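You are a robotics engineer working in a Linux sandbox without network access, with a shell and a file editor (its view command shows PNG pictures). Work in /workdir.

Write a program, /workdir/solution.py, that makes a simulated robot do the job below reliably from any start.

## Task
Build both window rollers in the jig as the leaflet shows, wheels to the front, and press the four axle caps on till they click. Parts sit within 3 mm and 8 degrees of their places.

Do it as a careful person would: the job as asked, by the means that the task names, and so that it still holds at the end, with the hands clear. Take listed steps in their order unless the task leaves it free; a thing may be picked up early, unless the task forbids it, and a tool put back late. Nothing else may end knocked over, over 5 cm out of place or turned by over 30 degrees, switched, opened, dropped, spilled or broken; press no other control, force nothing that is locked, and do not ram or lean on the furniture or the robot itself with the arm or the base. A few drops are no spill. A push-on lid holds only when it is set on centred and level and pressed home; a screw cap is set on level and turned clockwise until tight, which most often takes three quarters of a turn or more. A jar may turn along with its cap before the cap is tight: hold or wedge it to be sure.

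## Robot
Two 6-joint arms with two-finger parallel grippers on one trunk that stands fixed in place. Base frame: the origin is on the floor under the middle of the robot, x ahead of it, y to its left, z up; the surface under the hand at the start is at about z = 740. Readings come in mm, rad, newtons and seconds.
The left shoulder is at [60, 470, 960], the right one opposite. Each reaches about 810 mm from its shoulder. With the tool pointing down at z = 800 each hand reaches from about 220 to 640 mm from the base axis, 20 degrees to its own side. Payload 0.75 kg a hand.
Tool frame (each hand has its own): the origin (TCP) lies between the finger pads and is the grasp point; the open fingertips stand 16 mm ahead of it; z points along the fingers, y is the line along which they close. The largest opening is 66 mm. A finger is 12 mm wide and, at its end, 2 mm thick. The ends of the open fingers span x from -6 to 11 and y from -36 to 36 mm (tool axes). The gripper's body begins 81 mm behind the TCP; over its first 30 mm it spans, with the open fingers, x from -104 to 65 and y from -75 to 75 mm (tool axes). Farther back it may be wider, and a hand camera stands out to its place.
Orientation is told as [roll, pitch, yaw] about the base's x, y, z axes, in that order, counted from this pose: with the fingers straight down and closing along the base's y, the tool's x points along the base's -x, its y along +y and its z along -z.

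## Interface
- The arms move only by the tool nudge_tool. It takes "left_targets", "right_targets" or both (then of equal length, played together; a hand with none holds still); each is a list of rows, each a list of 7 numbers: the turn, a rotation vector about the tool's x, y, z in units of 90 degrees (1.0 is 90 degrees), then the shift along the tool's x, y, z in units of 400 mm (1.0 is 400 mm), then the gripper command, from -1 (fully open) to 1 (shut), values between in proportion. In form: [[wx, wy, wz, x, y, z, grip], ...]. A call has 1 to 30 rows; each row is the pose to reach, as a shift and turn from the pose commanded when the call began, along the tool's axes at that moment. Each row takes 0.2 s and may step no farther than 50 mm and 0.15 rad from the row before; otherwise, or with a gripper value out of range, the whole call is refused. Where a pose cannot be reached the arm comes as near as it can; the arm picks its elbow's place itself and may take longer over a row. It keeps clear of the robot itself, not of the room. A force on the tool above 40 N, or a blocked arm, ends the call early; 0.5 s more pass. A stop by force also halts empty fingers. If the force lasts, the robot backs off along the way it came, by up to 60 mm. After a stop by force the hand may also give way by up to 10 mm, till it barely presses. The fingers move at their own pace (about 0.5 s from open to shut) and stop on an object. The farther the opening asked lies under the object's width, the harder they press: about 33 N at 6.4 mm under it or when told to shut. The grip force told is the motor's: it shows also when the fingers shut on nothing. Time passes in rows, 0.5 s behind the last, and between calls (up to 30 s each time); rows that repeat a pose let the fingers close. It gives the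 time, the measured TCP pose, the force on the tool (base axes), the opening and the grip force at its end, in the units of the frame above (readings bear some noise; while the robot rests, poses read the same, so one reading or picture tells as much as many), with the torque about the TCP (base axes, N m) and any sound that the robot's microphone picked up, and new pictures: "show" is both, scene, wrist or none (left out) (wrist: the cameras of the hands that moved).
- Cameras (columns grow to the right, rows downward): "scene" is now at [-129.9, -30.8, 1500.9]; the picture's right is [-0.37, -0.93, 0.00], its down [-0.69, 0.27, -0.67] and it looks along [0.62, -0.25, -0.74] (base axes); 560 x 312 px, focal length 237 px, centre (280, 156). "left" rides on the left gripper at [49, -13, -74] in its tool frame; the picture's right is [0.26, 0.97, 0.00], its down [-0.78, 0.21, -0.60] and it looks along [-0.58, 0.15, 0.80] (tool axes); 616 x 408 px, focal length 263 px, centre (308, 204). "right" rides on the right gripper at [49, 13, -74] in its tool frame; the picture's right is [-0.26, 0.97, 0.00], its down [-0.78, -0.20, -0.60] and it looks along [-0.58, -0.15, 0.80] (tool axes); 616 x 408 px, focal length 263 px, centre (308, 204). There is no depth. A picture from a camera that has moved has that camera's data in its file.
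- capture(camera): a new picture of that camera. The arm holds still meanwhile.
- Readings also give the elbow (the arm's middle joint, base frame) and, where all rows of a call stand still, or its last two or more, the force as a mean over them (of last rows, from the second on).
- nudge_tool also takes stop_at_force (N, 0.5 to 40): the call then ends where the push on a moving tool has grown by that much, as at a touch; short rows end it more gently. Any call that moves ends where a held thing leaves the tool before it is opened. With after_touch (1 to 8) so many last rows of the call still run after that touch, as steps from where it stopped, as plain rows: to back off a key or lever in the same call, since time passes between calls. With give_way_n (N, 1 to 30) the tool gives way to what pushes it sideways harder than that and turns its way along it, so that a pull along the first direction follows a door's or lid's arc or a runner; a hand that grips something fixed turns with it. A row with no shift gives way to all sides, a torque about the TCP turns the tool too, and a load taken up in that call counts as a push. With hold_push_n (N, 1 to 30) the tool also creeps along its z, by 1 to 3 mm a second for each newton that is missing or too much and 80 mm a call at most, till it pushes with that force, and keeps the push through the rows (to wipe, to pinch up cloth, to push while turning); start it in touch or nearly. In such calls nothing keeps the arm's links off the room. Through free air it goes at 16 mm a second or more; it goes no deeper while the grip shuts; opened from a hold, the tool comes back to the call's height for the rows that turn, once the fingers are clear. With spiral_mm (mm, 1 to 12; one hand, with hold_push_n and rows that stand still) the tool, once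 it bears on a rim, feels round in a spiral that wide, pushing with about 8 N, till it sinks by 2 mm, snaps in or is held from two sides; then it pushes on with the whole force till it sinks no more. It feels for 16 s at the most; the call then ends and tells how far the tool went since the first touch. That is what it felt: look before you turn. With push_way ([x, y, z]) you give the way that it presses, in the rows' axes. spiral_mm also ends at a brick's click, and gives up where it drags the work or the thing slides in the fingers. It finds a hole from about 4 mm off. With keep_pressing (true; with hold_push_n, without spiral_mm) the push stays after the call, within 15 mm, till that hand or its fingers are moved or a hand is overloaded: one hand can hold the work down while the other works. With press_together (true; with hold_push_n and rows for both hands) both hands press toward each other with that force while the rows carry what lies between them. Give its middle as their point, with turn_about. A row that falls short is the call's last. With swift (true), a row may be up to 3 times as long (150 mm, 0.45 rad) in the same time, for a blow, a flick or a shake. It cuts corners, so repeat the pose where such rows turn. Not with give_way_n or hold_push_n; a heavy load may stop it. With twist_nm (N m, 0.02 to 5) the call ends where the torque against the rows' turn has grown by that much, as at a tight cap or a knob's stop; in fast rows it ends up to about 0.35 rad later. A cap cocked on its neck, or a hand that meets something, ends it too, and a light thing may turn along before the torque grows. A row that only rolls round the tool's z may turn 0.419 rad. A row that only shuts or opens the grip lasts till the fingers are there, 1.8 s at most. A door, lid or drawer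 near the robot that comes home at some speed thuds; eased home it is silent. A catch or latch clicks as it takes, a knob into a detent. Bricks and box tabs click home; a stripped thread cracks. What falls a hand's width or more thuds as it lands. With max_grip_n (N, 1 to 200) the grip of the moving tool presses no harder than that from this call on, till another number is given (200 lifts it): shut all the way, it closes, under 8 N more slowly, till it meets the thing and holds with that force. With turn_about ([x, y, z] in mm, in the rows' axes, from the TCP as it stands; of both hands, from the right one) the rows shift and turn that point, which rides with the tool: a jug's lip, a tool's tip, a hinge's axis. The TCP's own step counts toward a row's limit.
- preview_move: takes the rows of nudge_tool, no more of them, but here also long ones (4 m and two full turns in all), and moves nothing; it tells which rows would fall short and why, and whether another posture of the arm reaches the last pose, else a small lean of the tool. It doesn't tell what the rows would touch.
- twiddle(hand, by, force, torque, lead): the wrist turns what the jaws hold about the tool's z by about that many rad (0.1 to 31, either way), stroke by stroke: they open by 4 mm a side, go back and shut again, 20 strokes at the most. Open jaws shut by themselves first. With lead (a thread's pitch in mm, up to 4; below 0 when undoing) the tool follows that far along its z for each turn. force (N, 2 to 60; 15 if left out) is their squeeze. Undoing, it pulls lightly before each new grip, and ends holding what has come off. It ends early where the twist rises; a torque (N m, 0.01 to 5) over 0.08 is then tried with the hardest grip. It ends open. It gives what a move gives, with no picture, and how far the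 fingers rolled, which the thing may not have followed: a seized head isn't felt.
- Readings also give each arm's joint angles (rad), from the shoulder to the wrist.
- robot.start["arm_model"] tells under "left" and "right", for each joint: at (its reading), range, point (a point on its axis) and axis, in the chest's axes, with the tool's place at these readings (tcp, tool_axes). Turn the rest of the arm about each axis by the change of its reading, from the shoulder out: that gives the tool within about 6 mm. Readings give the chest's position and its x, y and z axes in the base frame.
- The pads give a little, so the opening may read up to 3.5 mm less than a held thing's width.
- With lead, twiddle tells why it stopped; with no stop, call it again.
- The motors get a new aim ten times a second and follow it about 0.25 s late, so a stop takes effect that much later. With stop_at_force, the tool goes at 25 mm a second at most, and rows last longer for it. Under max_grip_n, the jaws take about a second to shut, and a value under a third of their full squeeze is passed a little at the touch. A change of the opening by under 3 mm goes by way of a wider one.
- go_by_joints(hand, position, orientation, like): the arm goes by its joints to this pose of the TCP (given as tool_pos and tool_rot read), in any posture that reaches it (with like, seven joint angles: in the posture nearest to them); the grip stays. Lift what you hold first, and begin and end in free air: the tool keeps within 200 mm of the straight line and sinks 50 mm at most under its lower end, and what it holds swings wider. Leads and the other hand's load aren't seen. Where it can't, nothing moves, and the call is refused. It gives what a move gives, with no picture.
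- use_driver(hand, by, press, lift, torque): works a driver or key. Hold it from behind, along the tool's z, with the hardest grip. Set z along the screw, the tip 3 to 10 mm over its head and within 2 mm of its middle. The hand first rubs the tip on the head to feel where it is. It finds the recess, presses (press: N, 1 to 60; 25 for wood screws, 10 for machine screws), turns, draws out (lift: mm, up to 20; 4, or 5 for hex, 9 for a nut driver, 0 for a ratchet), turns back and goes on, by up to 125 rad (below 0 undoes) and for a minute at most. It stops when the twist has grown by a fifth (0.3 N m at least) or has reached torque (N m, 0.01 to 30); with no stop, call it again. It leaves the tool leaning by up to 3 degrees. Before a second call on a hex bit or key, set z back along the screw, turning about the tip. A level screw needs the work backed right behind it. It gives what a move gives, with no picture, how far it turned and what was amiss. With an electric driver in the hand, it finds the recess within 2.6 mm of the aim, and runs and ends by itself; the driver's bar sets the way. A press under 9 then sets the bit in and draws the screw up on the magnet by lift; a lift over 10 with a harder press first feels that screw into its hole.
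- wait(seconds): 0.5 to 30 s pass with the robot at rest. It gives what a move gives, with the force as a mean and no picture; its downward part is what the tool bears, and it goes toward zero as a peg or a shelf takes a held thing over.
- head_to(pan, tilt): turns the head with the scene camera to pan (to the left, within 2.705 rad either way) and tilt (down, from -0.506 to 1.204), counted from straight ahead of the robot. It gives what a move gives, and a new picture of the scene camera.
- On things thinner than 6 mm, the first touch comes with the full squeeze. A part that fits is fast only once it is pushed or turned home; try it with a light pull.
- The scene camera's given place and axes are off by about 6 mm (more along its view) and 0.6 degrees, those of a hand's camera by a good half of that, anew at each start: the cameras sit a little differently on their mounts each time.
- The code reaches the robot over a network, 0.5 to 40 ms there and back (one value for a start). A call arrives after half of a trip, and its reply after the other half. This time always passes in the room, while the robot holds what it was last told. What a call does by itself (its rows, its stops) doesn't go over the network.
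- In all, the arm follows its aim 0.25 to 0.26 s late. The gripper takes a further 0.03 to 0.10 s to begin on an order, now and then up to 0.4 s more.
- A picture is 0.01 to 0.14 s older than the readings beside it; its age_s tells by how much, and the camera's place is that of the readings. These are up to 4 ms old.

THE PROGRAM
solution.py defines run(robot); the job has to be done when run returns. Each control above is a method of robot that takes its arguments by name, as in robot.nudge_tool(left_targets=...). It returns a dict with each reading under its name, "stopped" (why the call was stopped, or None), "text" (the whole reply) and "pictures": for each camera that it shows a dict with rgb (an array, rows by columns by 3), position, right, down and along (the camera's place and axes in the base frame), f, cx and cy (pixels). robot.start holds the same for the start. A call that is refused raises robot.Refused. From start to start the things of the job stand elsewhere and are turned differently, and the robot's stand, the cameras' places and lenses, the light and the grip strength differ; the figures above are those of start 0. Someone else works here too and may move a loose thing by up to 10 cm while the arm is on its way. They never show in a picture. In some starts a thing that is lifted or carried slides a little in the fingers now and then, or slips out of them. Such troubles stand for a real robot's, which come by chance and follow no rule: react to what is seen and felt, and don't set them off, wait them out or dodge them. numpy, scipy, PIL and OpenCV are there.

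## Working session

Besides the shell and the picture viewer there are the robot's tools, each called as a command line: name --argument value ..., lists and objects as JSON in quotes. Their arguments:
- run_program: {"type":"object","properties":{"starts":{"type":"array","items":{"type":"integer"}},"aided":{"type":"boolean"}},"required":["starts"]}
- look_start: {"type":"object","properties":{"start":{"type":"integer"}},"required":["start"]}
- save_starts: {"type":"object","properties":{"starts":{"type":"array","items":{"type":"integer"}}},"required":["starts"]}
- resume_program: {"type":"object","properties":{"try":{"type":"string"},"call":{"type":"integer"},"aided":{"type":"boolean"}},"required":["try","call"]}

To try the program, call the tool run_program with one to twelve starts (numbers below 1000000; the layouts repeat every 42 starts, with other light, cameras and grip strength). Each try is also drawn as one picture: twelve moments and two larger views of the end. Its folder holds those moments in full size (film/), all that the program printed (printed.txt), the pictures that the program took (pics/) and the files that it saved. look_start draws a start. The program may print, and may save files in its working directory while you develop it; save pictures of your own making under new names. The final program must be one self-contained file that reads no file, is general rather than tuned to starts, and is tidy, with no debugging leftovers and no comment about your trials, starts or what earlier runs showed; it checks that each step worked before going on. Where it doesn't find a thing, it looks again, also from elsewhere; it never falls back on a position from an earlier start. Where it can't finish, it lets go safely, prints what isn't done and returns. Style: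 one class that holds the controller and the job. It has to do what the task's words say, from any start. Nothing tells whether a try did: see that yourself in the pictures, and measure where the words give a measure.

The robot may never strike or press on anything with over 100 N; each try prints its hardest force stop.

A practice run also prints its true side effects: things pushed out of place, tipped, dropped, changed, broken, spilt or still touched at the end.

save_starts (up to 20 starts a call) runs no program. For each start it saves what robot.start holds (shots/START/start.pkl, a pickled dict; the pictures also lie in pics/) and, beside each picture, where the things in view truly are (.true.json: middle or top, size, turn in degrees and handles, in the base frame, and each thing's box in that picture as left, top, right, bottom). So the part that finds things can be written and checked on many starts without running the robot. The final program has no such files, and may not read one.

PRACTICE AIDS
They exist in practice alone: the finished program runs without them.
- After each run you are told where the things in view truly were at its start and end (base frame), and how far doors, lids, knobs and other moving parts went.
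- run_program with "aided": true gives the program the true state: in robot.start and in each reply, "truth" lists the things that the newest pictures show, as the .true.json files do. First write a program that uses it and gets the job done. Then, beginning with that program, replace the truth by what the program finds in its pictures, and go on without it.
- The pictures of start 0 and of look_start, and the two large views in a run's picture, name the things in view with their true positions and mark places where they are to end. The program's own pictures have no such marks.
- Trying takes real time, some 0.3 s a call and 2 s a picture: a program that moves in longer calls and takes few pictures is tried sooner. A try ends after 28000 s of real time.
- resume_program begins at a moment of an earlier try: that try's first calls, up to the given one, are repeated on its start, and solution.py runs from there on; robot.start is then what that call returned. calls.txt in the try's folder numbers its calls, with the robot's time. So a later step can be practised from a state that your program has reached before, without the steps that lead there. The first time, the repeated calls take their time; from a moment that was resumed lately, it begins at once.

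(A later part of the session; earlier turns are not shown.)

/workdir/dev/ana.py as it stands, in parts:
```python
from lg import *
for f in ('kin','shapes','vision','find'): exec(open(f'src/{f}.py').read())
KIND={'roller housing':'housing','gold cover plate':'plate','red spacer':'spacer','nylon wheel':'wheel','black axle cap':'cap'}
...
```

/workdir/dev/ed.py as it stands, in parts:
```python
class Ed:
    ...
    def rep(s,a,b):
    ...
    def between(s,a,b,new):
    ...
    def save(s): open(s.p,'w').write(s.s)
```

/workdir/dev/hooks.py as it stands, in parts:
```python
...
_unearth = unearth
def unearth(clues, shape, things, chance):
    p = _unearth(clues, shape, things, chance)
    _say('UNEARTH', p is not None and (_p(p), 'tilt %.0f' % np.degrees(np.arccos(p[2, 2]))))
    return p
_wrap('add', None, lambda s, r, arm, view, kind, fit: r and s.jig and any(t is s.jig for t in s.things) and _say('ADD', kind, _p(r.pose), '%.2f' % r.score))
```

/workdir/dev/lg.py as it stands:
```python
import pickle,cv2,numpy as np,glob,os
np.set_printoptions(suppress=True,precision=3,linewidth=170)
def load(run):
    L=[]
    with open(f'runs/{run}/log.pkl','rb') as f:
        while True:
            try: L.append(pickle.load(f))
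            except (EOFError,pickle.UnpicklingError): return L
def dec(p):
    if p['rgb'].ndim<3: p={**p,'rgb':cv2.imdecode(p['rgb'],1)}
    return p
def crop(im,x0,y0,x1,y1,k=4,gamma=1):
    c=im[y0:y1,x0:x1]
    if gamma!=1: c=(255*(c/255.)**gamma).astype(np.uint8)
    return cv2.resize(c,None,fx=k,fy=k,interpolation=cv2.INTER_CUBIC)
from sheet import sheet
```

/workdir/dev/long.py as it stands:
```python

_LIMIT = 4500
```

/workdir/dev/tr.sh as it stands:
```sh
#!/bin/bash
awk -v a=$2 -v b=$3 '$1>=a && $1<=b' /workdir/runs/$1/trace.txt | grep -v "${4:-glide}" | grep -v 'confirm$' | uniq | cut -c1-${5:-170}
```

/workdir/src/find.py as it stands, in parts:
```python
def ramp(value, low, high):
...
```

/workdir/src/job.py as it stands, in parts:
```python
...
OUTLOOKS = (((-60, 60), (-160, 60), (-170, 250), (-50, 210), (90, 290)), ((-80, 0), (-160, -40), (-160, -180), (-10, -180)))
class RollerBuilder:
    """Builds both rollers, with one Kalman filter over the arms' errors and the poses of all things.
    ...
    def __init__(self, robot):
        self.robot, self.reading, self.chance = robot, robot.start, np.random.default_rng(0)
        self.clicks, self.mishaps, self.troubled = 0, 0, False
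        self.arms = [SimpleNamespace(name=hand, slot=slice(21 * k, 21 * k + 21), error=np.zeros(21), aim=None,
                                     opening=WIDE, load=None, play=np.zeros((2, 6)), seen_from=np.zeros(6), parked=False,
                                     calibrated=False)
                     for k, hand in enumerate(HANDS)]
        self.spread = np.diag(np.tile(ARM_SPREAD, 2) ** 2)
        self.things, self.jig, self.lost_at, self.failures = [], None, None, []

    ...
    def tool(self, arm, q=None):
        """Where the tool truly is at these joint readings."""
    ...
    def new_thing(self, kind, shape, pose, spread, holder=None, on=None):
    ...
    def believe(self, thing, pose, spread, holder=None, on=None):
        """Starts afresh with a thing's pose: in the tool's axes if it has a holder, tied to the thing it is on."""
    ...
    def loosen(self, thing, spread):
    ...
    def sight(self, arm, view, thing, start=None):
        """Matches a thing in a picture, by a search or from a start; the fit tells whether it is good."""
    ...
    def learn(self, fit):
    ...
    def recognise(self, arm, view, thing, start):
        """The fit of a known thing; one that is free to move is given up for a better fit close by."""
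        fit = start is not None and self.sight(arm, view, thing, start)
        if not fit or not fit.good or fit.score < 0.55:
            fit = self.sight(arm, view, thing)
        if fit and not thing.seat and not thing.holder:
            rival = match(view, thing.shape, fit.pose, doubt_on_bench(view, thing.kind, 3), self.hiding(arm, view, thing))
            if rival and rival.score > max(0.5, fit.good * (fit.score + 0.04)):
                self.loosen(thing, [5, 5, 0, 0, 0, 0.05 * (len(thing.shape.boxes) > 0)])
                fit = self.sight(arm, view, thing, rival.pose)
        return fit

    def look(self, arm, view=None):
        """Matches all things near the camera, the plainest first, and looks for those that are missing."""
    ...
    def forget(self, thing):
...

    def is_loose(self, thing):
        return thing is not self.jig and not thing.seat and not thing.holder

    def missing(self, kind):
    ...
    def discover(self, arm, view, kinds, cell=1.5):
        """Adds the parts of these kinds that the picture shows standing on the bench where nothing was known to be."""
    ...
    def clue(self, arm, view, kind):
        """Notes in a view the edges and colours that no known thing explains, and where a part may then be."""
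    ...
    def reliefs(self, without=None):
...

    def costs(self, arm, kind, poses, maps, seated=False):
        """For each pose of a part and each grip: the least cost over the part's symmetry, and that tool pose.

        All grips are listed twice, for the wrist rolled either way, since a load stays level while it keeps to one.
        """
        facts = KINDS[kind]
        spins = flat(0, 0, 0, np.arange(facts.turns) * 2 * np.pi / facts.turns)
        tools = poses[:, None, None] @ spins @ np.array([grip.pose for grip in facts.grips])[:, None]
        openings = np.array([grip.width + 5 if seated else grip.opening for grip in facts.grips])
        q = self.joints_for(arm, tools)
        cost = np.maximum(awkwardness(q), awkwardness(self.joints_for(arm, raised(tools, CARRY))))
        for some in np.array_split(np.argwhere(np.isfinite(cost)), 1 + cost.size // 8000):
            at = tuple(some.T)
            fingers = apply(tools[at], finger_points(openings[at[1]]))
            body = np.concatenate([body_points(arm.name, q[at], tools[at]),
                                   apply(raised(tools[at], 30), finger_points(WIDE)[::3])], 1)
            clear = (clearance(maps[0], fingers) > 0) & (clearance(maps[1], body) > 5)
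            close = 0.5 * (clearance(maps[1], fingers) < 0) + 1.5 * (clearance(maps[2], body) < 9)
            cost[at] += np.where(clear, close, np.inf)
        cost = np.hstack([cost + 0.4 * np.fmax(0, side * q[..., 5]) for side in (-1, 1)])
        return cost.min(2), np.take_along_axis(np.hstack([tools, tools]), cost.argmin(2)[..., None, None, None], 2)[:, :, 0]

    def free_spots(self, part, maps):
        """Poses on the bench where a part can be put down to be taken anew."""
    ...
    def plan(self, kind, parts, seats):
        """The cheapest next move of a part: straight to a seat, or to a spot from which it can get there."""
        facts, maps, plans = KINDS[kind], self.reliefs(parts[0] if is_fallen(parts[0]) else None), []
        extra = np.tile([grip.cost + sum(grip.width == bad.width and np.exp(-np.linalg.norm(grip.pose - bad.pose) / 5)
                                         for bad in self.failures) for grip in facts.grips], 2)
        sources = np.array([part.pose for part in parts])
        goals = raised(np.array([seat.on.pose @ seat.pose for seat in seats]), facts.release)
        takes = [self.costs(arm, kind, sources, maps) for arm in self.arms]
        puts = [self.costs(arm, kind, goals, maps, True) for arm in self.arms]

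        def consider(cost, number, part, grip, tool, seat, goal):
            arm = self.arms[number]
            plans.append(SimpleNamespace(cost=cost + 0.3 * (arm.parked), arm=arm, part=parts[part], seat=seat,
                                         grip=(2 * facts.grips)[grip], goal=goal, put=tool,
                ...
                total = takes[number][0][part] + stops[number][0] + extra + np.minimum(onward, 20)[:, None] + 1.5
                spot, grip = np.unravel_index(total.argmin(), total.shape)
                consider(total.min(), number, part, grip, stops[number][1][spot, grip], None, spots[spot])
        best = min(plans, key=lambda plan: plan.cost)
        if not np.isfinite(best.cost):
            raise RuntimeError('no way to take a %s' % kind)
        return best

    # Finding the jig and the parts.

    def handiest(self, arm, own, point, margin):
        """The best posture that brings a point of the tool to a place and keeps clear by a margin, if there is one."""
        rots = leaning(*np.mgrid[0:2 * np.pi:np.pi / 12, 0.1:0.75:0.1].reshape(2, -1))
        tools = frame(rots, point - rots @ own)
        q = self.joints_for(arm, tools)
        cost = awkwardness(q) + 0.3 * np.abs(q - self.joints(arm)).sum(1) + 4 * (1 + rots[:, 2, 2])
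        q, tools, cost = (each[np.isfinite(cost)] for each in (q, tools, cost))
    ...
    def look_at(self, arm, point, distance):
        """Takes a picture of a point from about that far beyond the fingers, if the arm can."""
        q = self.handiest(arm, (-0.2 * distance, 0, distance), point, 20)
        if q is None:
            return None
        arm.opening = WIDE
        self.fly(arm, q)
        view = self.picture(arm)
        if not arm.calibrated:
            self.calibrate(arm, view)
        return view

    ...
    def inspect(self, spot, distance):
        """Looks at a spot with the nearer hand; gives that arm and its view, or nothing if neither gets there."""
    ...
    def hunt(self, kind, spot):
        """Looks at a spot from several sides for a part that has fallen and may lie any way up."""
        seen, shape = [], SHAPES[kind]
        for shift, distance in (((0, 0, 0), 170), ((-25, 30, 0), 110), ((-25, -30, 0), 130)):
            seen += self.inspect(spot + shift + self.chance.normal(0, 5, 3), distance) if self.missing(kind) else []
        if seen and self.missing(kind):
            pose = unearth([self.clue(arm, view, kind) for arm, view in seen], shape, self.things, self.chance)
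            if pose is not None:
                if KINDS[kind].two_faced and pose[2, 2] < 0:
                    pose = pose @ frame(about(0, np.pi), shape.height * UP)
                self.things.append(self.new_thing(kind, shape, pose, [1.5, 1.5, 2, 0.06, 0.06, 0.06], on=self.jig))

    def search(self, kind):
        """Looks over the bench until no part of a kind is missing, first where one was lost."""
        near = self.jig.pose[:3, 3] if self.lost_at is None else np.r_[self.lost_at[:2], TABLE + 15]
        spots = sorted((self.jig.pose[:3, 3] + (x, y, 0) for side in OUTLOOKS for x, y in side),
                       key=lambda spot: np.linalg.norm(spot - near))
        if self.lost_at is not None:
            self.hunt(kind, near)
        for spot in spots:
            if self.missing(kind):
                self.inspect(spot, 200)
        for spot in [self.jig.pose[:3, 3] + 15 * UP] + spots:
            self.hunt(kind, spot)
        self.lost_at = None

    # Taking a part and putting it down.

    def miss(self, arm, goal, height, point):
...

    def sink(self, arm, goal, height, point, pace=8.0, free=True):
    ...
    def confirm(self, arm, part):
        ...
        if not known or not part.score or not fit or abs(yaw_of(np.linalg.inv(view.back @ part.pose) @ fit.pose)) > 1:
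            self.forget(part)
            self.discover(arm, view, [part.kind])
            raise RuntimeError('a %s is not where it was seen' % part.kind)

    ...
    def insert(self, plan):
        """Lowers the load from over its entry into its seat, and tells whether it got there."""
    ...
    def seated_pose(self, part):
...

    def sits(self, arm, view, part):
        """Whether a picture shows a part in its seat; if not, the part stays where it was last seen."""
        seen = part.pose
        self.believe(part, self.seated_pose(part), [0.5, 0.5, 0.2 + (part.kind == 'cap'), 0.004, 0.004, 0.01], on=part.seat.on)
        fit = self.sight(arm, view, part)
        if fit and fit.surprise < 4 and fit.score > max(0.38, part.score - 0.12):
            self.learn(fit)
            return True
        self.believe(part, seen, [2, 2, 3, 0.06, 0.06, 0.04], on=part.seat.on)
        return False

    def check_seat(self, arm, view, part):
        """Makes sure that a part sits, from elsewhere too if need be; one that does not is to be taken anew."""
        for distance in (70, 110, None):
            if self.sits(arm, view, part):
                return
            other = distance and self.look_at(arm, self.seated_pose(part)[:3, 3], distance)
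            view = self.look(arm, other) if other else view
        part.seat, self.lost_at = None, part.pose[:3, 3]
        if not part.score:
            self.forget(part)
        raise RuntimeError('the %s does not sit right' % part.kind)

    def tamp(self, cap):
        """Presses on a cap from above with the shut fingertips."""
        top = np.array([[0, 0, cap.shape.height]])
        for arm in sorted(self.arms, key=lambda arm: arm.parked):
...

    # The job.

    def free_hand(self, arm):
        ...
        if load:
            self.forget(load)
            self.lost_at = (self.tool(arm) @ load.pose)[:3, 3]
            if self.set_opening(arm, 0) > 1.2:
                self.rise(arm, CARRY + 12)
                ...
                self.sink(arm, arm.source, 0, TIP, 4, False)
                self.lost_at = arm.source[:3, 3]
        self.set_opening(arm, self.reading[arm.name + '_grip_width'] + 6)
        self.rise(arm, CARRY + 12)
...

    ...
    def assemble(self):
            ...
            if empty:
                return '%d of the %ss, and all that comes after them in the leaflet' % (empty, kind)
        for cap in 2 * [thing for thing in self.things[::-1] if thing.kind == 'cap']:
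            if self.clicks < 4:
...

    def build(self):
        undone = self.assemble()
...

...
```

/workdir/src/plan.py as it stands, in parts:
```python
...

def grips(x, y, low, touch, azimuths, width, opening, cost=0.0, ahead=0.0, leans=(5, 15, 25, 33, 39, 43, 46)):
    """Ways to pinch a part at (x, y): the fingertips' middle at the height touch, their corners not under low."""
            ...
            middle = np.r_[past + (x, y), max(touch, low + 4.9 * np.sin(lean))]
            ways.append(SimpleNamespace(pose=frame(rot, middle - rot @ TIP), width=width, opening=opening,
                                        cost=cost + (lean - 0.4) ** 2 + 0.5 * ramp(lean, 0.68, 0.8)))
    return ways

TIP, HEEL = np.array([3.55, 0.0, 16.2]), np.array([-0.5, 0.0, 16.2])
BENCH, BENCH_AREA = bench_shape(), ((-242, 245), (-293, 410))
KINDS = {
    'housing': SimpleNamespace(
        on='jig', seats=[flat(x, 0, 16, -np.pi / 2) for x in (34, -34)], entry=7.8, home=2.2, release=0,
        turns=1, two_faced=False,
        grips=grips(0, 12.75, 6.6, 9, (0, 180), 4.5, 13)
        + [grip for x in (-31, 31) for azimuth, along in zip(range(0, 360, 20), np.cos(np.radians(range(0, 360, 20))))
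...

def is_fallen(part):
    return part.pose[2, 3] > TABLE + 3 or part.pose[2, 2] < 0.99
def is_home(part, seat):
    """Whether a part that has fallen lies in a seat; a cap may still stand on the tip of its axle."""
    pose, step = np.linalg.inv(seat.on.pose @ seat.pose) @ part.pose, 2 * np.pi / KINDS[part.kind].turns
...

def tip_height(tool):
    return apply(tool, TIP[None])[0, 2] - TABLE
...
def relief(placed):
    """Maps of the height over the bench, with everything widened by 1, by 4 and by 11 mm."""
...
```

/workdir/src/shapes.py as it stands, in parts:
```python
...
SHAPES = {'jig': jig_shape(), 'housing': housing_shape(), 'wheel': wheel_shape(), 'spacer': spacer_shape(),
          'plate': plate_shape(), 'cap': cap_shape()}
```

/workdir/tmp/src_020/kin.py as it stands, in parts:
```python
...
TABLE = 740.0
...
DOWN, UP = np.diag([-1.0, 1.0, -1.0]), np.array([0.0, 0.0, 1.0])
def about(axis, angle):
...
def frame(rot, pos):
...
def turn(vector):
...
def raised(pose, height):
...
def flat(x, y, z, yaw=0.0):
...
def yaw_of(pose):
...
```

```bash
cd /workdir && dev/tr.sh 021_start315 387 412 "fly\|open\|glide" 150 | head -60; python3 dev/vw.py 021_start315 385 387 393 401
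```

```text
 387   look r ho=0.76/0.8/3 ho=0.72/0.5/1 ji=0.71/0.4/3 n 14
 387   UNEARTH (array([535.6,  -6.1, 762.6, -89.9]), 'tilt 31')
 387 PLAN plate right grip w24 az111 lean46 cost 5.3 [535.6  -6.1 762.6 -89.9] -> [575.2  -8.5 770.9 -89.9] seat clock 792.7 cpu 128
 387 pick
 391   look r ho=0.61/0.4/2 ho=0.77/0.9/2 ji=0.68/0.5/2 n 15
 392  slide err [-1.51 -4.08 -7.05] z 60.9 dq [ -6  53  17  14 -33 -12] da [ -9  49  37  21 -45  -8] lag [ 1 12  6 -5  5  2]
 393   look r ho=0.66/0.4/3 ho=0.78/0.9/1 ji=0.66/0.4/4 ji=0.67/0.4/2 n 15
 395  slide err [-0.74 -0.44  1.73] z 46.0 dq [ -4 -16  53   6 -57 -13] da [ -4 -47  72   6 -74 -11] lag [  0  45 -13   1  21  -2]
 396  slide err [4.38 3.3  5.44] z 40.0 dq [  1  23 -32   0 -15   1] da [  3  58 -61   0   0   0] lag [-3 10 16  2  5 -2]
 397  slide err [-1.61 -0.93 -3.64] z 29.3 dq [ 5 26  7 -2  0 -1] da [ 4 23 22  0  0  0] lag [-1 12  0  0  5 -2]
 398  look r ho=0.75/0.8/1 ji=0.71/0.3/2 n 15
 399  slide err [-1.86 -1.26 -1.64] z 46.0 dq [ -4 -63  66   1 -14   4] da [ -6 -88  53  -3  -8   9] lag [ 1 37 13  4 -1 -7]
 400  slide err [0.96 1.38 1.6 ] z 40.0 dq [  3  26 -40  -4   5   5] da [  4  48 -30   0   0   0] lag [-1 15  3  0  4 -2]
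 401  slide err [0.8  1.53 4.53] z 29.3 dq [  3  14  -2   0 -16   0] da [  3  30 -27   0   0   0] lag [ -1   0  28   1 -12  -2]
 402  slide err [-3.01 -2.36 -1.18] z 29.0 dq [ 0  1 13  0 10  0] da [-2 -8 29  0  0  0] lag [ 1  9 12  0 -1 -3]
 403  look r ho=0.77/0.8/1 ji=0.74/0.3/2 n 15
 404  slide err [-4.12 -1.21 -6.02] z 46.0 dq [ -3 -22   2   1  27  -1] da [ -6 -63  20   6  13  -9] lag [ 4 51 -9 -4 14  4]
 405  slide err [1.83 2.89 2.3 ] z 40.0 dq [ -1  18 -37   4  -9  -6] da [ -1  53 -49   0   0   0] lag [ 3 16  4  0  5 -2]
 406  slide err [-0.15  1.47  1.2 ] z 29.3 dq [  4  27 -17  -1   4   3] da [  6  24 -10   0   0   0] lag [ 1 18 -3 -1  8  1]
 407  slide err [-0.55 -0.33 -4.28] z 29.0 dq [ -2  -1  21   2 -17  -4] da [-4  3  6  0  0  0] lag [ 3 14 12  1 -9 -3]
 408  look r ho=0.76/0.8/2 ji=0.74/0.3/2 n 15
 408  MISHAP pick the fingers did not get down to the plate
 408 free_hand
 410  slide err [-0.17 -1.12  5.46] z 78.0 dq [ -1 -72 -50  -5 120  11] da [  4 -85 -66  -5 128  12] lag [-2 27 23  1 -6 -3]
 412 search
 412  MISHAP plan no way to take a plate
 412 free_hand
```

View /workdir/view/v.png

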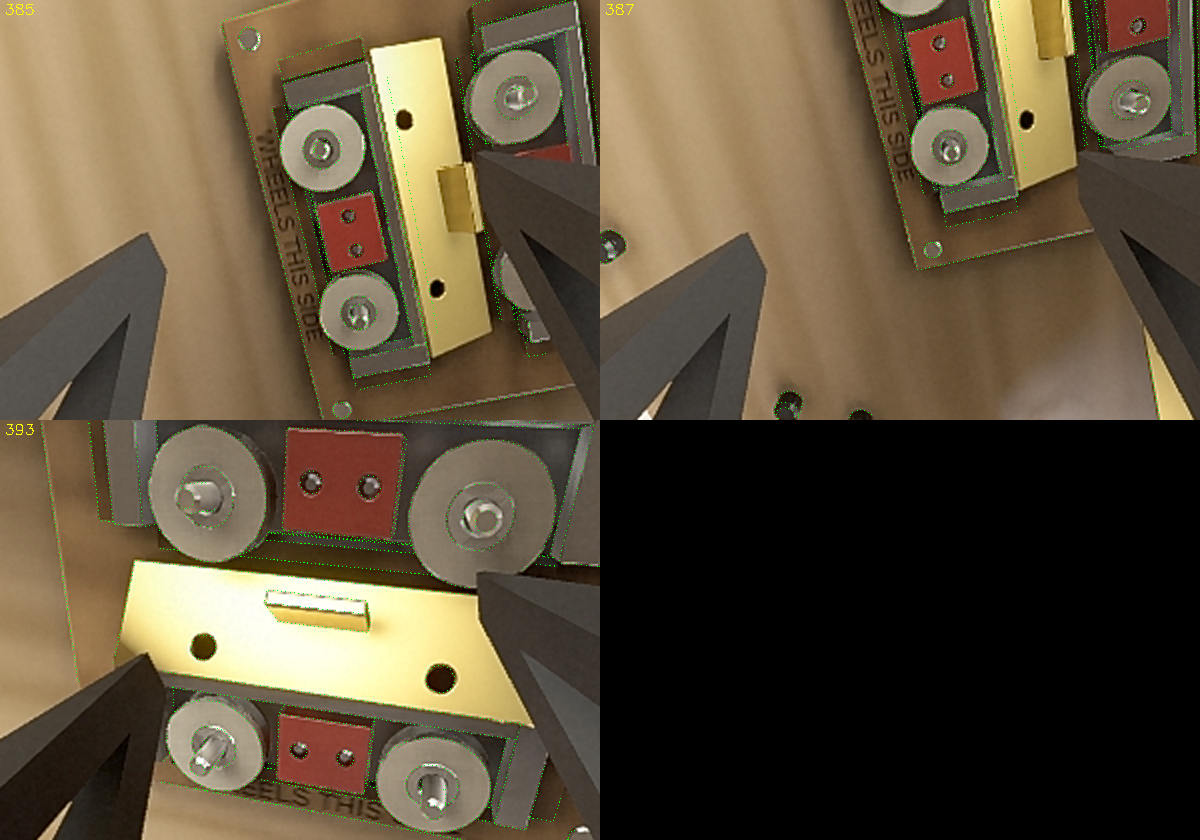

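```bash
cd /workdir && python3 dev/stat.py 018 019 020 021 | cut -c1-420; cat dev/slips.py; python3 dev/slips.py 2>&1 | tail -30 | cut -c1-200
```

```text
('cap', 'w14') hops 6 placed 113 tries {1: 98, 2: 3, 4: 12} 018_238:424(2) 018_238:515(2) 019_257:354(4 not go in) 019_257:406(4 not go in) 019_257:457(4 not go in) 019_259:360(4 not go in) 019_259:514(4 not go in) 019_261:492(4 not go in) 019_263:418(4 not go in) 019_263:470(4 not go in) 019_263:524(4 not go in) 019_267:259(4 not go in) 019_267:314(4 not go in) 019_267:365(4 not go in) 021_313:508(2) 021_316:480(1 t
('housing', 'w4') hops 13 placed 16 tries {1: 14, 2: 2} 019_266:26(2) 020_304:26(2) 021_314:81(1 not sit right)
('housing', 'w6') hops 9 placed 56 tries {1: 44, 2: 6, 3: 3, 4: 3} 018_222:58(1 not sit right) 018_223:83(1 not sit right) 018_223:130(2) 018_238:77(2) 019_255:26(2) 019_257:26(2) 019_260:60(3 in the fingers) 020_302:26(2) 020_302:68(4) 020_308:56(3) 020_309:26(4 not go in) 020_309:86(4 not go in) 020_310:30(1 not sit right) 021_312:76(2) 021_316:26(3)
('plate', 'w24') hops 2 placed 25 tries {1: 18, 2: 5, 3: 1, 4: 1} 019_257:283(2 plate slipped out) 019_261:356(3) 020_307:352(2) 020_310:402(2) 020_311:341(2) 021_314:444(4 not go in) 021_316:387(2)
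('plate', 'w3') hops 13 placed 31 tries {1: 27, 2: 2, 3: 2} 018_211:315(2) 018_211:381(3) 019_263:346(3) 020_304:316(2)
('spacer', 'w21') hops 4 placed 25 tries {1: 19, 2: 5, 4: 1} 018_214:274(2) 018_223:297(2) 020_302:240(4) 020_308:250(2) 020_311:213(2) 020_311:243(2)
('spacer', 'w25') hops 4 placed 29 tries {1: 26, 2: 3} 018_222:283(1 not sit right) 018_238:314(2) 018_243:263(2) 020_301:227(2)
('spacer', 'w32') hops 0 placed 6 tries {1: 4, 2: 2} 018_226:242(2) 018_226:275(1 stop) 018_226:307(2 take a spacer)
('wheel', 'w30') hops 22 placed 129 tries {1: 111, 2: 13, 3: 1, 4: 4} 018_210:143(2) 018_210:184(2) 018_211:86(3) 018_214:216(2) 018_224:164(2) 018_226:108(2) 019_257:135(4) 019_257:192(2) 019_259:114(2) 019_263:132(4 not go in) 019_263:190(4 not go in) 019_263:241(4 not go in) 020_301:194(2) 020_303:165(2) 020_306:155(2) 020_308:102(2) 020_308:192(2) 021_315:154(2)
import sys; sys.path.insert(0,'dev')
from lg import *
ALL=pickle.load(open('dev/all.pkl','rb'))
for pre in sys.argv[1:]:
  for run in sorted(glob.glob(f'runs/{pre}_*')):
    tr=open(run+'/trace.txt').read()
    if 'left the tool' not in tr and 'slipped' not in tr: continue
    L=load(run[5:]); s=int(run.split('start')[1]); jig=np.array(ALL[s%42][0]); n=0; t0=0
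    ev={int(l.split()[0]) for l in tr.split('\n') if 'MISHAP' in l and ('left the tool' in l or 'slipped' in l)}
    plans=[(int(l.split()[0]),l.split()[2],l.split()[5],'HOP' in l) for l in tr.split('\n') if ' PLAN ' in l]
    for name,k,o in L:
        if name in ('nudge_tool','go_by_joints'):
            n+=1; hand='left' if 'left_targets' in k else 'right'
            if name=='nudge_tool':
                g=k[hand+'_targets'][0][6]
                if g==1 and globals().get('gl')!=1: t0=o['clock']
                gl=g
            if n in ev: print(run[5:],n,[p for p in plans if p[0]<n][-1][1:],'t %.1f'%(o['clock']-t0),'at',(np.array(o[hand+'_tool_pos'])-[*jig,740]).round())
```

```bash
cd /workdir && python3 dev/slips.py 016 017 018 019 020 2>&1 | tail -30 | cut -c1-200; grep -h "MISHAP" runs/0{16,17,18,19,20}_*/trace.txt | awk '{$1="";print}' | cut -c1-110 | sort | uniq -c | sort -rn | head -30
```

```text
017_start11 345 ('plate', 'w3', False) t 5.7 at [  29. -204.   76.]
017_start2 330 ('spacer', 'w32', False) t 4.9 at [-192.   40.   77.]
017_start7 106 ('housing', 'w6', False) t 12.7 at [-14.  18. 149.]
018_start211 257 ('spacer', 'w32', False) t 19.0 at [-43.   9.  86.]
018_start243 315 ('plate', 'w3', True) t 13.1 at [ -94. -116.   38.]
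019_start257 319 ('plate', 'w24', False) t 47.0 at [-34.   0.  80.]
019_start259 248 ('spacer', 'w21', False) t 10.4 at [-29. -38. 111.]
019_start260 333 ('plate', 'w3', False) t 2.4 at [-42. 271.  50.]
019_start261 39 ('housing', 'w4', False) t 4.6 at [-153.  100.   78.]
019_start285 68 ('housing', 'w4', False) t 16.8 at [-19.  14.  64.]
020_start303 319 ('plate', 'w3', False) t 8.5 at [-117.  -42.   85.]
020_start309 422 ('plate', 'w3', False) t 6.1 at [-182.   -9.   85.]
020_start309 440 ('plate', 'w3', False) t 2.4 at [-188.  -12.   55.]
     21  MISHAP plan no way to take a spacer
     12  MISHAP place the cap does not go in
     10  MISHAP fly no clear way for the left arm
      6  MISHAP confirm a wheel is not where it was seen
      5  MISHAP confirm a housing is not where it was seen
      4  MISHAP pick the fingers did not get down to the spacer
      4  MISHAP pick the fingers did not get down to the cap
      3  MISHAP place the wheel does not go in
      3  MISHAP place the spacer does not sit right
      3  MISHAP place the housing does not sit right
      3  MISHAP pick the wheel is not in the fingers
      3  MISHAP pick the spacer is not in the fingers
      3  MISHAP confirm a spacer is not where it was seen
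      3  MISHAP align the right arm cannot reach
      2  MISHAP place the housing does not go in
      2  MISHAP glide the right arm was stopped: stopped in row 7 (right hand): the held thing left the tool; the comm
      2  MISHAP glide the left arm was stopped: stopped in row 8 (left hand): the held thing left the tool; the comman
      2  MISHAP confirm a cap is not where it was seen
      1  MISHAP survey the jig could not be measured
      1  MISHAP place the spacer slipped out
      1  MISHAP pick the plate is not in the fingers
      1  MISHAP pick the fingers did not get down to the wheel
      1  MISHAP pick the fingers did not get down to the housing
      1  MISHAP glide the right arm was stopped: stopped in row 9 (right hand): the held thing left the tool; the comm
      1  MISHAP glide the right arm was stopped: stopped in row 6 (right hand): the held thing left the tool; the comm
      1  MISHAP glide the right arm was stopped: stopped in row 20 (right hand): the held thing left the tool; the com
      1  MISHAP glide the right arm was stopped: stopped in row 14 (right hand): the held thing left the tool; the com
      1  MISHAP glide the right arm was stopped: stopped in row 10 (right hand): the held thing left the tool; the com
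      1  MISHAP glide the right arm was stopped: out of reach
      1  MISHAP glide the left arm was stopped: stopped in row 7 (left hand): the held thing left the tool; the comman
```

```bash
cd /workdir && python3 - <<'EOF'
import pickle,numpy as np
D=pickle.load(open('tmp/drops.pkl','rb'))
for k in ('housing','plate','spacer','wheel','cap'):
    print(k,[(i,d['truth'].get('tilt',0),*(np.array(d['truth']['centre'])-[*d['jig'],740]).astype(int).tolist()) if d['truth'] else (i,None) for i,d in enumerate(D) if d['kind']==k])
EOF
dev/tr.sh 021_start316 281 345 "fly\|open\|glide\|slide\|held" 130 | head -50
```

```text
housing [(0, 156, 86, 27, 10), (5, 7, 47, 2, 35), (16, 4, -33, -3, 33), (26, 4, 33, -5, 33), (35, 5, 35, 11, 33), (39, 4, -34, -3, 33), (40, 0, -34, 0, 29)]
plate [(2, 0, -111, -25, 9), (7, 26, -29, -1, 46), (12, 49, -10, -4, 33), (18, 0, -32, 282, 9), (23, 26, -28, 0, 46), (28, 31, -29, 4, 46), (33, 39, 81, -31, 16), (37, 39, -6, -1, 32)]
spacer [(1, 0, -86, 1, 5), (11, 0, -185, 105, 9), (17, 180, 65, 297, 5), (21, 180, -101, -34, 5), (22, 90, 80, 18, 12), (31, 0, 32, 0, 25), (32, 94, -51, -1, 31)]
wheel [(6, 122, -27, -31, 36), (9, 90, -182, -809, -725), (10, 0, -156, -52, 5), (27, 78, -37, -36, 40), (30, 9, 2, -15, 23), (36, 0, -88, -51, 5)]
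cap [(3, 89, 6, -8, 23), (4, 180, -84, 95, 6), (8, 0, -40, -31, 42), (13, 0, -222, 118, 6), (14, 0, -42, 31, 42), (15, 180, -196, 79, 6), (19, 180, 238, 243, 6), (20, 20, 32, 271, 28), (24, 175, 15, -3, 26), (25, 90, 38, -30, 37), (29, 0, -42, 30, 42), (34, 90, 44, 151, 7), (38, 0, -40, -31, 42)]
 281   look r ho=0.78/0.7/2 ho=0.70/0.8/3 ji=0.80/0.6/1 n 14
 281   UNEARTH (array([489.7,  -9.3, 772.7, 178.5]), 'tilt 94')
 281 PLAN spacer right grip w21 az0 lean39 cost 1.5 [499.1 -10.2 772.1  -9.3] -> [519.8  -4.3 767.4 -90.1] seat clock 528.8 cpu 73
 281 pick
 283   look r sp!0.28/0.6/2 ho=0.63/0.5/2 n 15
 285   look r ho=0.62/0.7/3 ho=0.76/0.3/3 n 15
 292  look r sp!0.92/0.6/7 sp!0.92/0.6/7 sp!0.92/0.6/6 ho=0.65/0.5/3 n 15
 298  look r sp!0.87/0.6/6 sp!0.87/0.6/6 sp!0.87/0.6/6 ho=0.67/0.5/4 n 15
 304  look r sp!0.87/0.6/7 sp!0.88/0.6/7 sp!0.88/0.6/7 ho=0.71/0.5/3 n 15
 304  MISHAP pick the fingers did not get down to the spacer
 304 free_hand
 308 search
 308 PLAN spacer right grip w21 az0 lean46 cost 3.3 [500.9 -11.8 769.3  -4.4] -> [519.8  -4.2 767.4 -90.1] seat clock 582.2 cpu 79
 308 pick
 310   look r ho=0.58/0.5/1 n 15
 312   look r ho=0.63/0.7/2 ho=0.83/0.3/4 n 15
 321  look r ho=0.64/0.6/3 ho=0.73/0.4/3 ji=0.65/0.2/5 sp*=0.75/0.6/2 n 15
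 321 place
 325  look r ho=0.74/0.4/1 ho=0.68/0.3/2 ji=0.79/0.3/3 sp*=0.81/0.6/1 n 15
 325  align
 327   look r ho=0.77/0.5/2 ho=0.74/0.3/2 ji=0.75/0.3/3 sp*=0.86/0.6/1 n 15
 328   lower to 14.9 got 18.6 [-0.1, 0.4, 0.7]
 329   look r ho=0.77/0.5/2 ho=0.73/0.4/2 ji=0.77/0.3/3 sp*=0.85/0.6/1 n 15
 330   lower to 10.9 got 9.7 [-3.0, -2.1, 1.3]
 330  insert
 331   lower to 5.8 got 6.4 [-5.5, -4.0, 1.4]
 331  release
 335   look r ho=0.78/0.8/1 ho=0.74/0.7/3 ji=0.78/0.6/3 n 15
 335  SEAT spacer [-0.39 -0.02  0.31 -0.07  0.14  0.15] 0.88
 335 search
 335 PLAN plate right grip w3 az180 lean15 cost 0.0 [ 518.5 -210.2  739.9  -93.9] -> [455.4  -4.  770.6 -90.2] seat clock 630.6 cp
 335 pick
 337   look r n 15
 339   look r n 15
```

```bash
cd /workdir && cat dev/ed.py && cp -r src tmp/src_021 && python3 - <<'EOF'
import sys; sys.path.insert(0,'dev')
from ed import Ed
p=Ed('plan.py')
p.rep("ahead=0.0, leans=(5, 15, 25, 33, 39, 43, 46)):","ahead=0.0, leans=(5, 15, 25, 33, 39, 43, 46, 55, 65, 75)):")
p.rep('''            ways.append(SimpleNamespace(pose=frame(rot, middle - rot @ TIP), width=width, opening=opening,
''','''            ways.append(SimpleNamespace(pose=frame(rot, middle - rot @ TIP), width=width, opening=opening, lean=lean,
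''')
p.rep('''TIP, HEEL = np.array([3.55, 0.0, 16.2]), np.array([-0.5, 0.0, 16.2])
''','''TIP, STEEP = np.array([3.55, 0.0, 16.2]), np.radians(50)
''')
p.rep('''def is_fallen(part):''','''def tipped(shape, grip):
    """How a grip puts a part down over a spot: a steep one sets it on its edge, from where it falls flat."""
    rot = turn(grip.pose[:3, 1] * (0.66 - grip.lean) * (grip.lean > STEEP))
    return frame(rot, -(shape.points @ rot[2]).min() * UP)


def is_fallen(part):''')
p.between('''    """Whether a part that has fallen lies in a seat''','''def tip_height''','''    """Whether a part that has fallen lies in a seat; a cap never does, since it has to click."""
    pose, step = np.linalg.inv(seat.on.pose @ seat.pose) @ part.pose, 2 * np.pi / KINDS[part.kind].turns
    twist = abs((yaw_of(pose) + step / 2) % step - step / 2) * len(part.shape.boxes[:1])
    return (part.kind != 'cap' and np.linalg.norm(pose[:2, 3]) < 2 and abs(pose[2, 3]) < 1.5
            and twist < 0.06 and pose[2, 2] > np.cos(0.05))


''')
p.save()
f=Ed('find.py')
f.rep('''def unearth(clues, shape, things, chance):
    """The pose of a shape that lies any way up among known things, if the views show it."""
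    heights = relief([(thing.shape, thing.pose) for thing in things])[0]
''','''def unearth(clues, shape, things, heights, chance):
    """The pose of a shape that lies any way up among known things and on their height map, if the views show it."""
''')
f.save()
j=Ed('job.py')
j.rep('''                self.loosen(thing, [5, 5, 0, 0, 0, 0.05 * (len(thing.shape.boxes) > 0)])
''','''                turning = 0.05 * (len(thing.shape.boxes) > 0)
                self.loosen(thing, [5, 5, 4, 0.1, 0.1, 0.1] if is_fallen(thing) else [5, 5, 0, 0, 0, turning])
''')
j.between('''    def costs(self, arm''','''        openings = np.array''','''    def costs(self, arm, kind, holds, poses, maps, seated=False):
        """For each pose of a part and each grip (held so): the least cost over its symmetry, and that tool pose.

        All grips are listed twice, for the wrist rolled either way, since a load stays level while it keeps to one.
        """
        facts = KINDS[kind]
        spins = flat(0, 0, 0, np.arange(facts.turns) * 2 * np.pi / facts.turns)
        tools = poses[:, None, None] @ spins @ holds[:, None]
''')
j.between('''        sources = np.array([part.pose''','''    # Finding the jig''','''        final = extra + np.tile([np.inf if grip.lean > STEEP else 0 for grip in facts.grips], 2)
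        holds = np.array([grip.pose for grip in facts.grips])
        rests = np.array([tipped(SHAPES[kind], grip) for grip in facts.grips]) @ holds
        sources = np.array([part.pose for part in parts])
        goals = raised(np.array([seat.on.pose @ seat.pose for seat in seats]), facts.release)
        takes = [self.costs(arm, kind, holds, sources, maps) for arm in self.arms]
        puts = [self.costs(arm, kind, holds, goals, maps, True) for arm in self.arms]

        def consider(cost, number, part, grip, tool, seat=None):
            arm, way = self.arms[number], (2 * facts.grips)[grip]
            plans.append(SimpleNamespace(cost=cost + 0.3 * arm.parked, arm=arm, part=parts[part], grip=way, seat=seat,
                                         take=np.linalg.inv(sources[part]) @ takes[number][1][part, grip],
                                         put=tool, goal=tool @ np.linalg.inv(way.pose)))

        for number in (0, 1):
            total = takes[number][0][:, None] + puts[number][0] + final
            part, seat, grip = np.unravel_index(total.argmin(), total.shape)
            consider(total.min(), number, part, grip, puts[number][1][seat, grip], seats[seat])
        for part in range(len(parts)) if min(plan.cost for plan in plans) > 3 else ():
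            maps = self.reliefs(parts[part])
            spots = self.free_spots(parts[part], maps)
            stops = [self.costs(arm, kind, rests, spots, maps) for arm in self.arms]
            onward = np.min([(stop[0] + put[0].min(0) + final).min(1) for stop, put in zip(stops, puts)], 0)
            for number in (0, 1):
                total = takes[number][0][part] + stops[number][0] + extra + np.minimum(onward, 20)[:, None] + 1.5
                spot, grip = np.unravel_index(total.argmin(), total.shape)
                consider(total.min(), number, part, grip, stops[number][1][spot, grip])
        best = min(plans, key=lambda plan: plan.cost)
        if not np.isfinite(best.cost):
            self.lose(parts[0], sources[0])
            raise RuntimeError('no way to take a %s' % kind)
        return best

''')
j.rep('''    def is_loose(self, thing):''','''    def lose(self, thing, pose):
        """Gives up a thing, which is to be sought anew around this pose."""
        self.forget(thing)
        self.lost_at = np.r_[pose[:2, 3], TABLE + 15]

    def is_loose(self, thing):''')
j.between('''        if seen and self.missing(kind):
            pose = unearth''','''    # Taking a part''','''        if seen and self.missing(kind):
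            clues = [self.clue(arm, view, kind) for arm, view in seen]
            pose = unearth(clues, shape, self.things, self.reliefs()[0], self.chance)
            if pose is not None:
                if KINDS[kind].two_faced and pose[2, 2] < 0.5 * pose[0, 2]:
                    pose = pose @ frame(about(0, np.pi), shape.height * UP)
                self.things.append(self.new_thing(kind, shape, pose, [1.5, 1.5, 2, 0.06, 0.06, 0.06], on=self.jig))

    def search(self, kind):
        """Looks over the bench until no part of a kind is missing: for one that stands, then for a fallen one."""
        middle = self.jig.pose[:3, 3]
        spots = [self.lost_at, middle + 15 * UP] + [middle + (x, y, 0) for side in OUTLOOKS for x, y in side]
        spots.sort(key=lambda spot: np.linalg.norm(spot - self.lost_at))
        for spot in spots:
            if self.missing(kind):
                self.inspect(spot, 200)
        for spot in spots:
            self.hunt(kind, spot)

''')
j.rep('''            self.forget(part)
            self.discover(arm, view, [part.kind])''','''            self.lose(part, part.pose)
            self.discover(arm, view, [part.kind])''')
j.rep("self.things, self.jig, self.lost_at, self.failures = [], None, None, []","self.things, self.jig, self.lost_at, self.failures = [], None, np.array([400.0, 0.0, TABLE]), []")
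j.between('''    def sits(self''','''    # The job.''','''    def sits(self, arm, view, part):
        """Whether a part shows in its seat, or a cap has clicked and stayed; if not, it is where it was last seen."""
        seen = part.pose
        self.believe(part, self.seated_pose(part), [0.5, 0.5, 0.3, 0.004, 0.004, 0.01], on=part.seat.on)
        if part.kind == 'cap':
            return self.clicks >= sum(thing.kind == 'cap' and not self.is_loose(thing) for thing in self.things)
        fit = self.sight(arm, view, part)
        if fit and fit.surprise < 4 and fit.score > max(0.38, part.score - 0.12):
            self.learn(fit)
            return True
        self.believe(part, seen, [2, 2, 3, 0.06, 0.06, 0.04], on=part.seat.on)
        return False

    def check_seat(self, arm, view, part):
        """Makes sure that a part sits, from elsewhere too if need be; one that does not is to be taken anew."""
        for distance in (70, 110, None):
            if self.sits(arm, view, part):
                return
            other = distance and self.look_at(arm, self.seated_pose(part)[:3, 3], distance)
            view = self.look(arm, other) if other else view
        part.seat = None
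        if not part.score:
            self.lose(part, part.pose)
        raise RuntimeError('the %s does not sit right' % part.kind)

''')
j.rep('''            self.forget(load)
            self.lost_at = (self.tool(arm) @ load.pose)[:3, 3]
''','''            self.lose(load, self.tool(arm) @ load.pose)
''')
j.rep("                self.lost_at = arm.source[:3, 3]\n","                self.lose(load, arm.source)\n")
j.between('''        for cap in 2 * [thing''','''    def build(self)''','''        return None

''')
j.save()
EOF
grep -n "lost_at\|HEEL\|plan.goal" src/*.py; sed -i 's/def unearth(clues, shape, things, chance):/def unearth(*a):/; s/_unearth(clues, shape, things, chance)/_unearth(*a)/' dev/hooks.py; ./build.sh dev/long.py; timeout 500 python3 dev/flytest.py 2 5 12 13 | tail
```

```text
class Ed:
    def __init__(s,p): s.p='/workdir/src/'+p; s.s=open(s.p).read()
    def rep(s,a,b):
        assert s.s.count(a)==1,(s.s.count(a),a)
        s.s=s.s.replace(a,b); return s
    def between(s,a,b,new):
        i=s.s.index(a); j=s.s.index(b,i); s.s=s.s[:i]+new+s.s[j:]; return s
    def save(s): open(s.p,'w').write(s.s)
src/job.py:27:        self.things, self.jig, self.lost_at, self.failures = [], None, np.array([400.0, 0.0, TABLE]), []
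src/job.py:190:        self.lost_at = np.r_[pose[:2, 3], TABLE + 15]
src/job.py:575:        spots = [self.lost_at, middle + 15 * UP] + [middle + (x, y, 0) for side in OUTLOOKS for x, y in side]
src/job.py:576:        spots.sort(key=lambda spot: np.linalg.norm(spot - self.lost_at))
src/job.py:657:        target, held = plan.seat.on.pose @ plan.seat.pose if plan.seat else plan.goal, plan.part.pose
src/job.py:728:            if clearance(self.reliefs()[1], apply(plan.goal, part.shape.points)) < -2:
1676 solution.py
2 21s z [ 87  88 108] tilt [ 0  0 42] hoL80/27:3.0 hoL100/27~:5.8 hoR120/36:3.0 spL90/15~:7.5 spR140/43:5.9 plR180/15~:6.8 plR111/46:5.2
5 13s z [108 112 115] tilt [14 28 59] hoL0/15~:3.6 spR125/33:3.8 plR78/25~:4.1
12 19s z [ 88  97 153] tilt [12 24 60] hoL40/36:2.9 spR0/5~:4.7 spL45/39:3.1 plR0/15~:5.0
13 14s z [103 113 116] tilt [14 18 36] hoL240/15~:6.0 hoR100/15:2.7
```

```bash
cd /workdir && cat > dev/fallen.py <<'EOF'
from ana import *
import sys,time
for f in ('plan','job'): exec(open(f'src/{f}.py').read())
A=pickle.load(open('dev/all.pkl','rb'))
def tl(x,y,z,yaw,t,ax=0): return flat(x,y,740+z,np.radians(yaw))@frame(about(ax,np.radians(t)),[0,0,0])
CASES={'plate':[tl(0.5,0,22.6,-90,-31),tl(-10,-3,29,-90,-45),tl(-29,0,37.5,-90,-25),tl(10,0,26,-90,40),tl(78,-30,9,-80,-39)],
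 'spacer':[tl(80,18,11,a,90) for a in (0,45,-90,-45)]+[tl(-51,0,31,-90,86),tl(0,0,27,-90,90),tl(0,0,27,0,90),tl(-120,0,11,0,90)],
 'wheel':[tl(-120,0,15,a,90) for a in (0,-90)]+[tl(0,0,31,0,90),tl(0,0,31,-90,90)],
 'cap':[tl(-120,0,7,a,90) for a in (0,-90,90)]}
for s in map(int,sys.argv[2:]):
  for kind in sys.argv[1].split(','):
    out=[]
    for c in CASES[kind]:
        (jx,jy),T=A[s]; b=RollerBuilder(SimpleNamespace(start={}))
        b.jig=b.new_thing('jig',SHAPES['jig'],flat(jx,jy,740.),np.ones(6)); b.things=[b.jig]
        for k,F in KINDS.items():
            seats=[SimpleNamespace(on=t,pose=p) for t in b.things if t.kind==F.on for p in F.seats]
            if k==kind: break
            for seat in seats: b.things.append(b.new_thing(k,SHAPES[k],seat.on.pose@seat.pose,np.ones(6))); b.things[-1].seat=seat
        later=list(KINDS)[list(KINDS).index(kind)+1:]
        for t in T:
            if KIND.get(t['name']) in later: k=KIND[t['name']]; b.things.append(b.new_thing(k,SHAPES[k],flat(*t['centre'][:2],740.,np.radians(t['yaw'])),np.ones(6)))
        pose=flat(jx,jy,0)@c
        if KINDS[kind].two_faced and pose[2,2]<0.5*pose[0,2]: pose=pose@frame(about(0,np.pi),SHAPES[kind].height*UP)
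        part=b.new_thing(kind,SHAPES[kind],pose,np.ones(6)); b.things.append(part)
        try:
            p=b.plan(kind,[part],seats); out.append('%s w%.0f/%.0f%s:%.1f'%(p.arm.name[0],p.grip.width,np.degrees(p.grip.lean),'' if p.seat else '~',p.cost))
        except RuntimeError: out.append('NONE')
    print(s,(jx,jy),kind,' | '.join(out),flush=True)
EOF
(timeout 550 python3 dev/fallen.py plate,spacer,wheel,cap 2 5 > tmp/a.txt 2>&1 &  timeout 550 python3 dev/fallen.py plate,spacer,wheel,cap 1 13 > tmp/b.txt 2>&1; wait); cat tmp/a.txt tmp/b.txt
```

```text
2 (585, -4) plate NONE | r w24/75~:6.7 | r w24/55~:4.8 | r w3/15~:3.2 | NONE
2 (585, -4) spacer NONE | NONE | NONE | NONE | r w25/43:1.9 | NONE | NONE | r w25/46:1.7
2 (585, -4) wheel r w30/39:0.7 | r w30/39:0.8 | NONE | NONE
2 (585, -4) cap r w14/39:0.9 | l w14/39:0.8 | NONE
5 (535, -4) plate r w24/75~:4.8 | r w24/65~:4.0 | r w24/43:1.7 | r w24/5~:2.6 | NONE
5 (535, -4) spacer NONE | NONE | NONE | NONE | l w25/39:1.4 | NONE | NONE | r w25/39:1.2
5 (535, -4) wheel r w30/39:0.9 | l w30/39:0.7 | NONE | r w30/43:1.5
5 (535, -4) cap r w14/39:1.2 | l w14/39:0.8 | r w14/75~:3.6
1 (485, 46) plate l w24/39:1.4 | l w24/43:1.9 | l w3/33:0.4 | l w24/5:1.1 | l w24/75~:6.5
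1 (485, 46) spacer NONE | NONE | NONE | NONE | r w25/39:1.4 | NONE | NONE | r w25/39:1.4
1 (485, 46) wheel r w30/39:1.0 | l w30/43:1.1 | NONE | l w30/43:1.7
1 (485, 46) cap r w14/39:1.3 | r w14/46:1.4 | l w14/75~:2.9
13 (585, -104) plate r w24/55~:3.6 | r w24/65~:3.4 | r w24/39:0.8 | r w24/15:1.4 | r w24/75~:6.2
13 (585, -104) spacer NONE | NONE | NONE | NONE | r w25/39:1.7 | NONE | NONE | r w25/39:1.0
13 (585, -104) wheel r w30/39:0.8 | r w30/39:0.9 | NONE | r w30/43:1.7
13 (585, -104) cap r w14/39:1.0 | r w14/39:1.2 | r w14/75~:3.3
```

```bash
cd /workdir && python3 - <<'EOF'
import sys; sys.path.insert(0,'dev')
from ed import Ed
j=Ed('job.py')
j.rep('''        cost = np.hstack([cost + 0.4 *''','''        cost += 4 * ramp(-tools[..., 2, 0], 0.3, 0.8)  # A camera under the hand sees little.
        cost = np.hstack([cost + 0.4 *''')
j.save()
EOF
echo "_ODDS = {'housing': 0.2, 'wheel': 0.0, 'spacer': 0.7, 'plate': 0.9, 'cap': 0.0}" > dev/odds.py; sed -i '1s/^/\n/' dev/odds.py; ./build.sh dev/long.py dev/odds.py dev/drop2.py
```

```text
1711 solution.py
```

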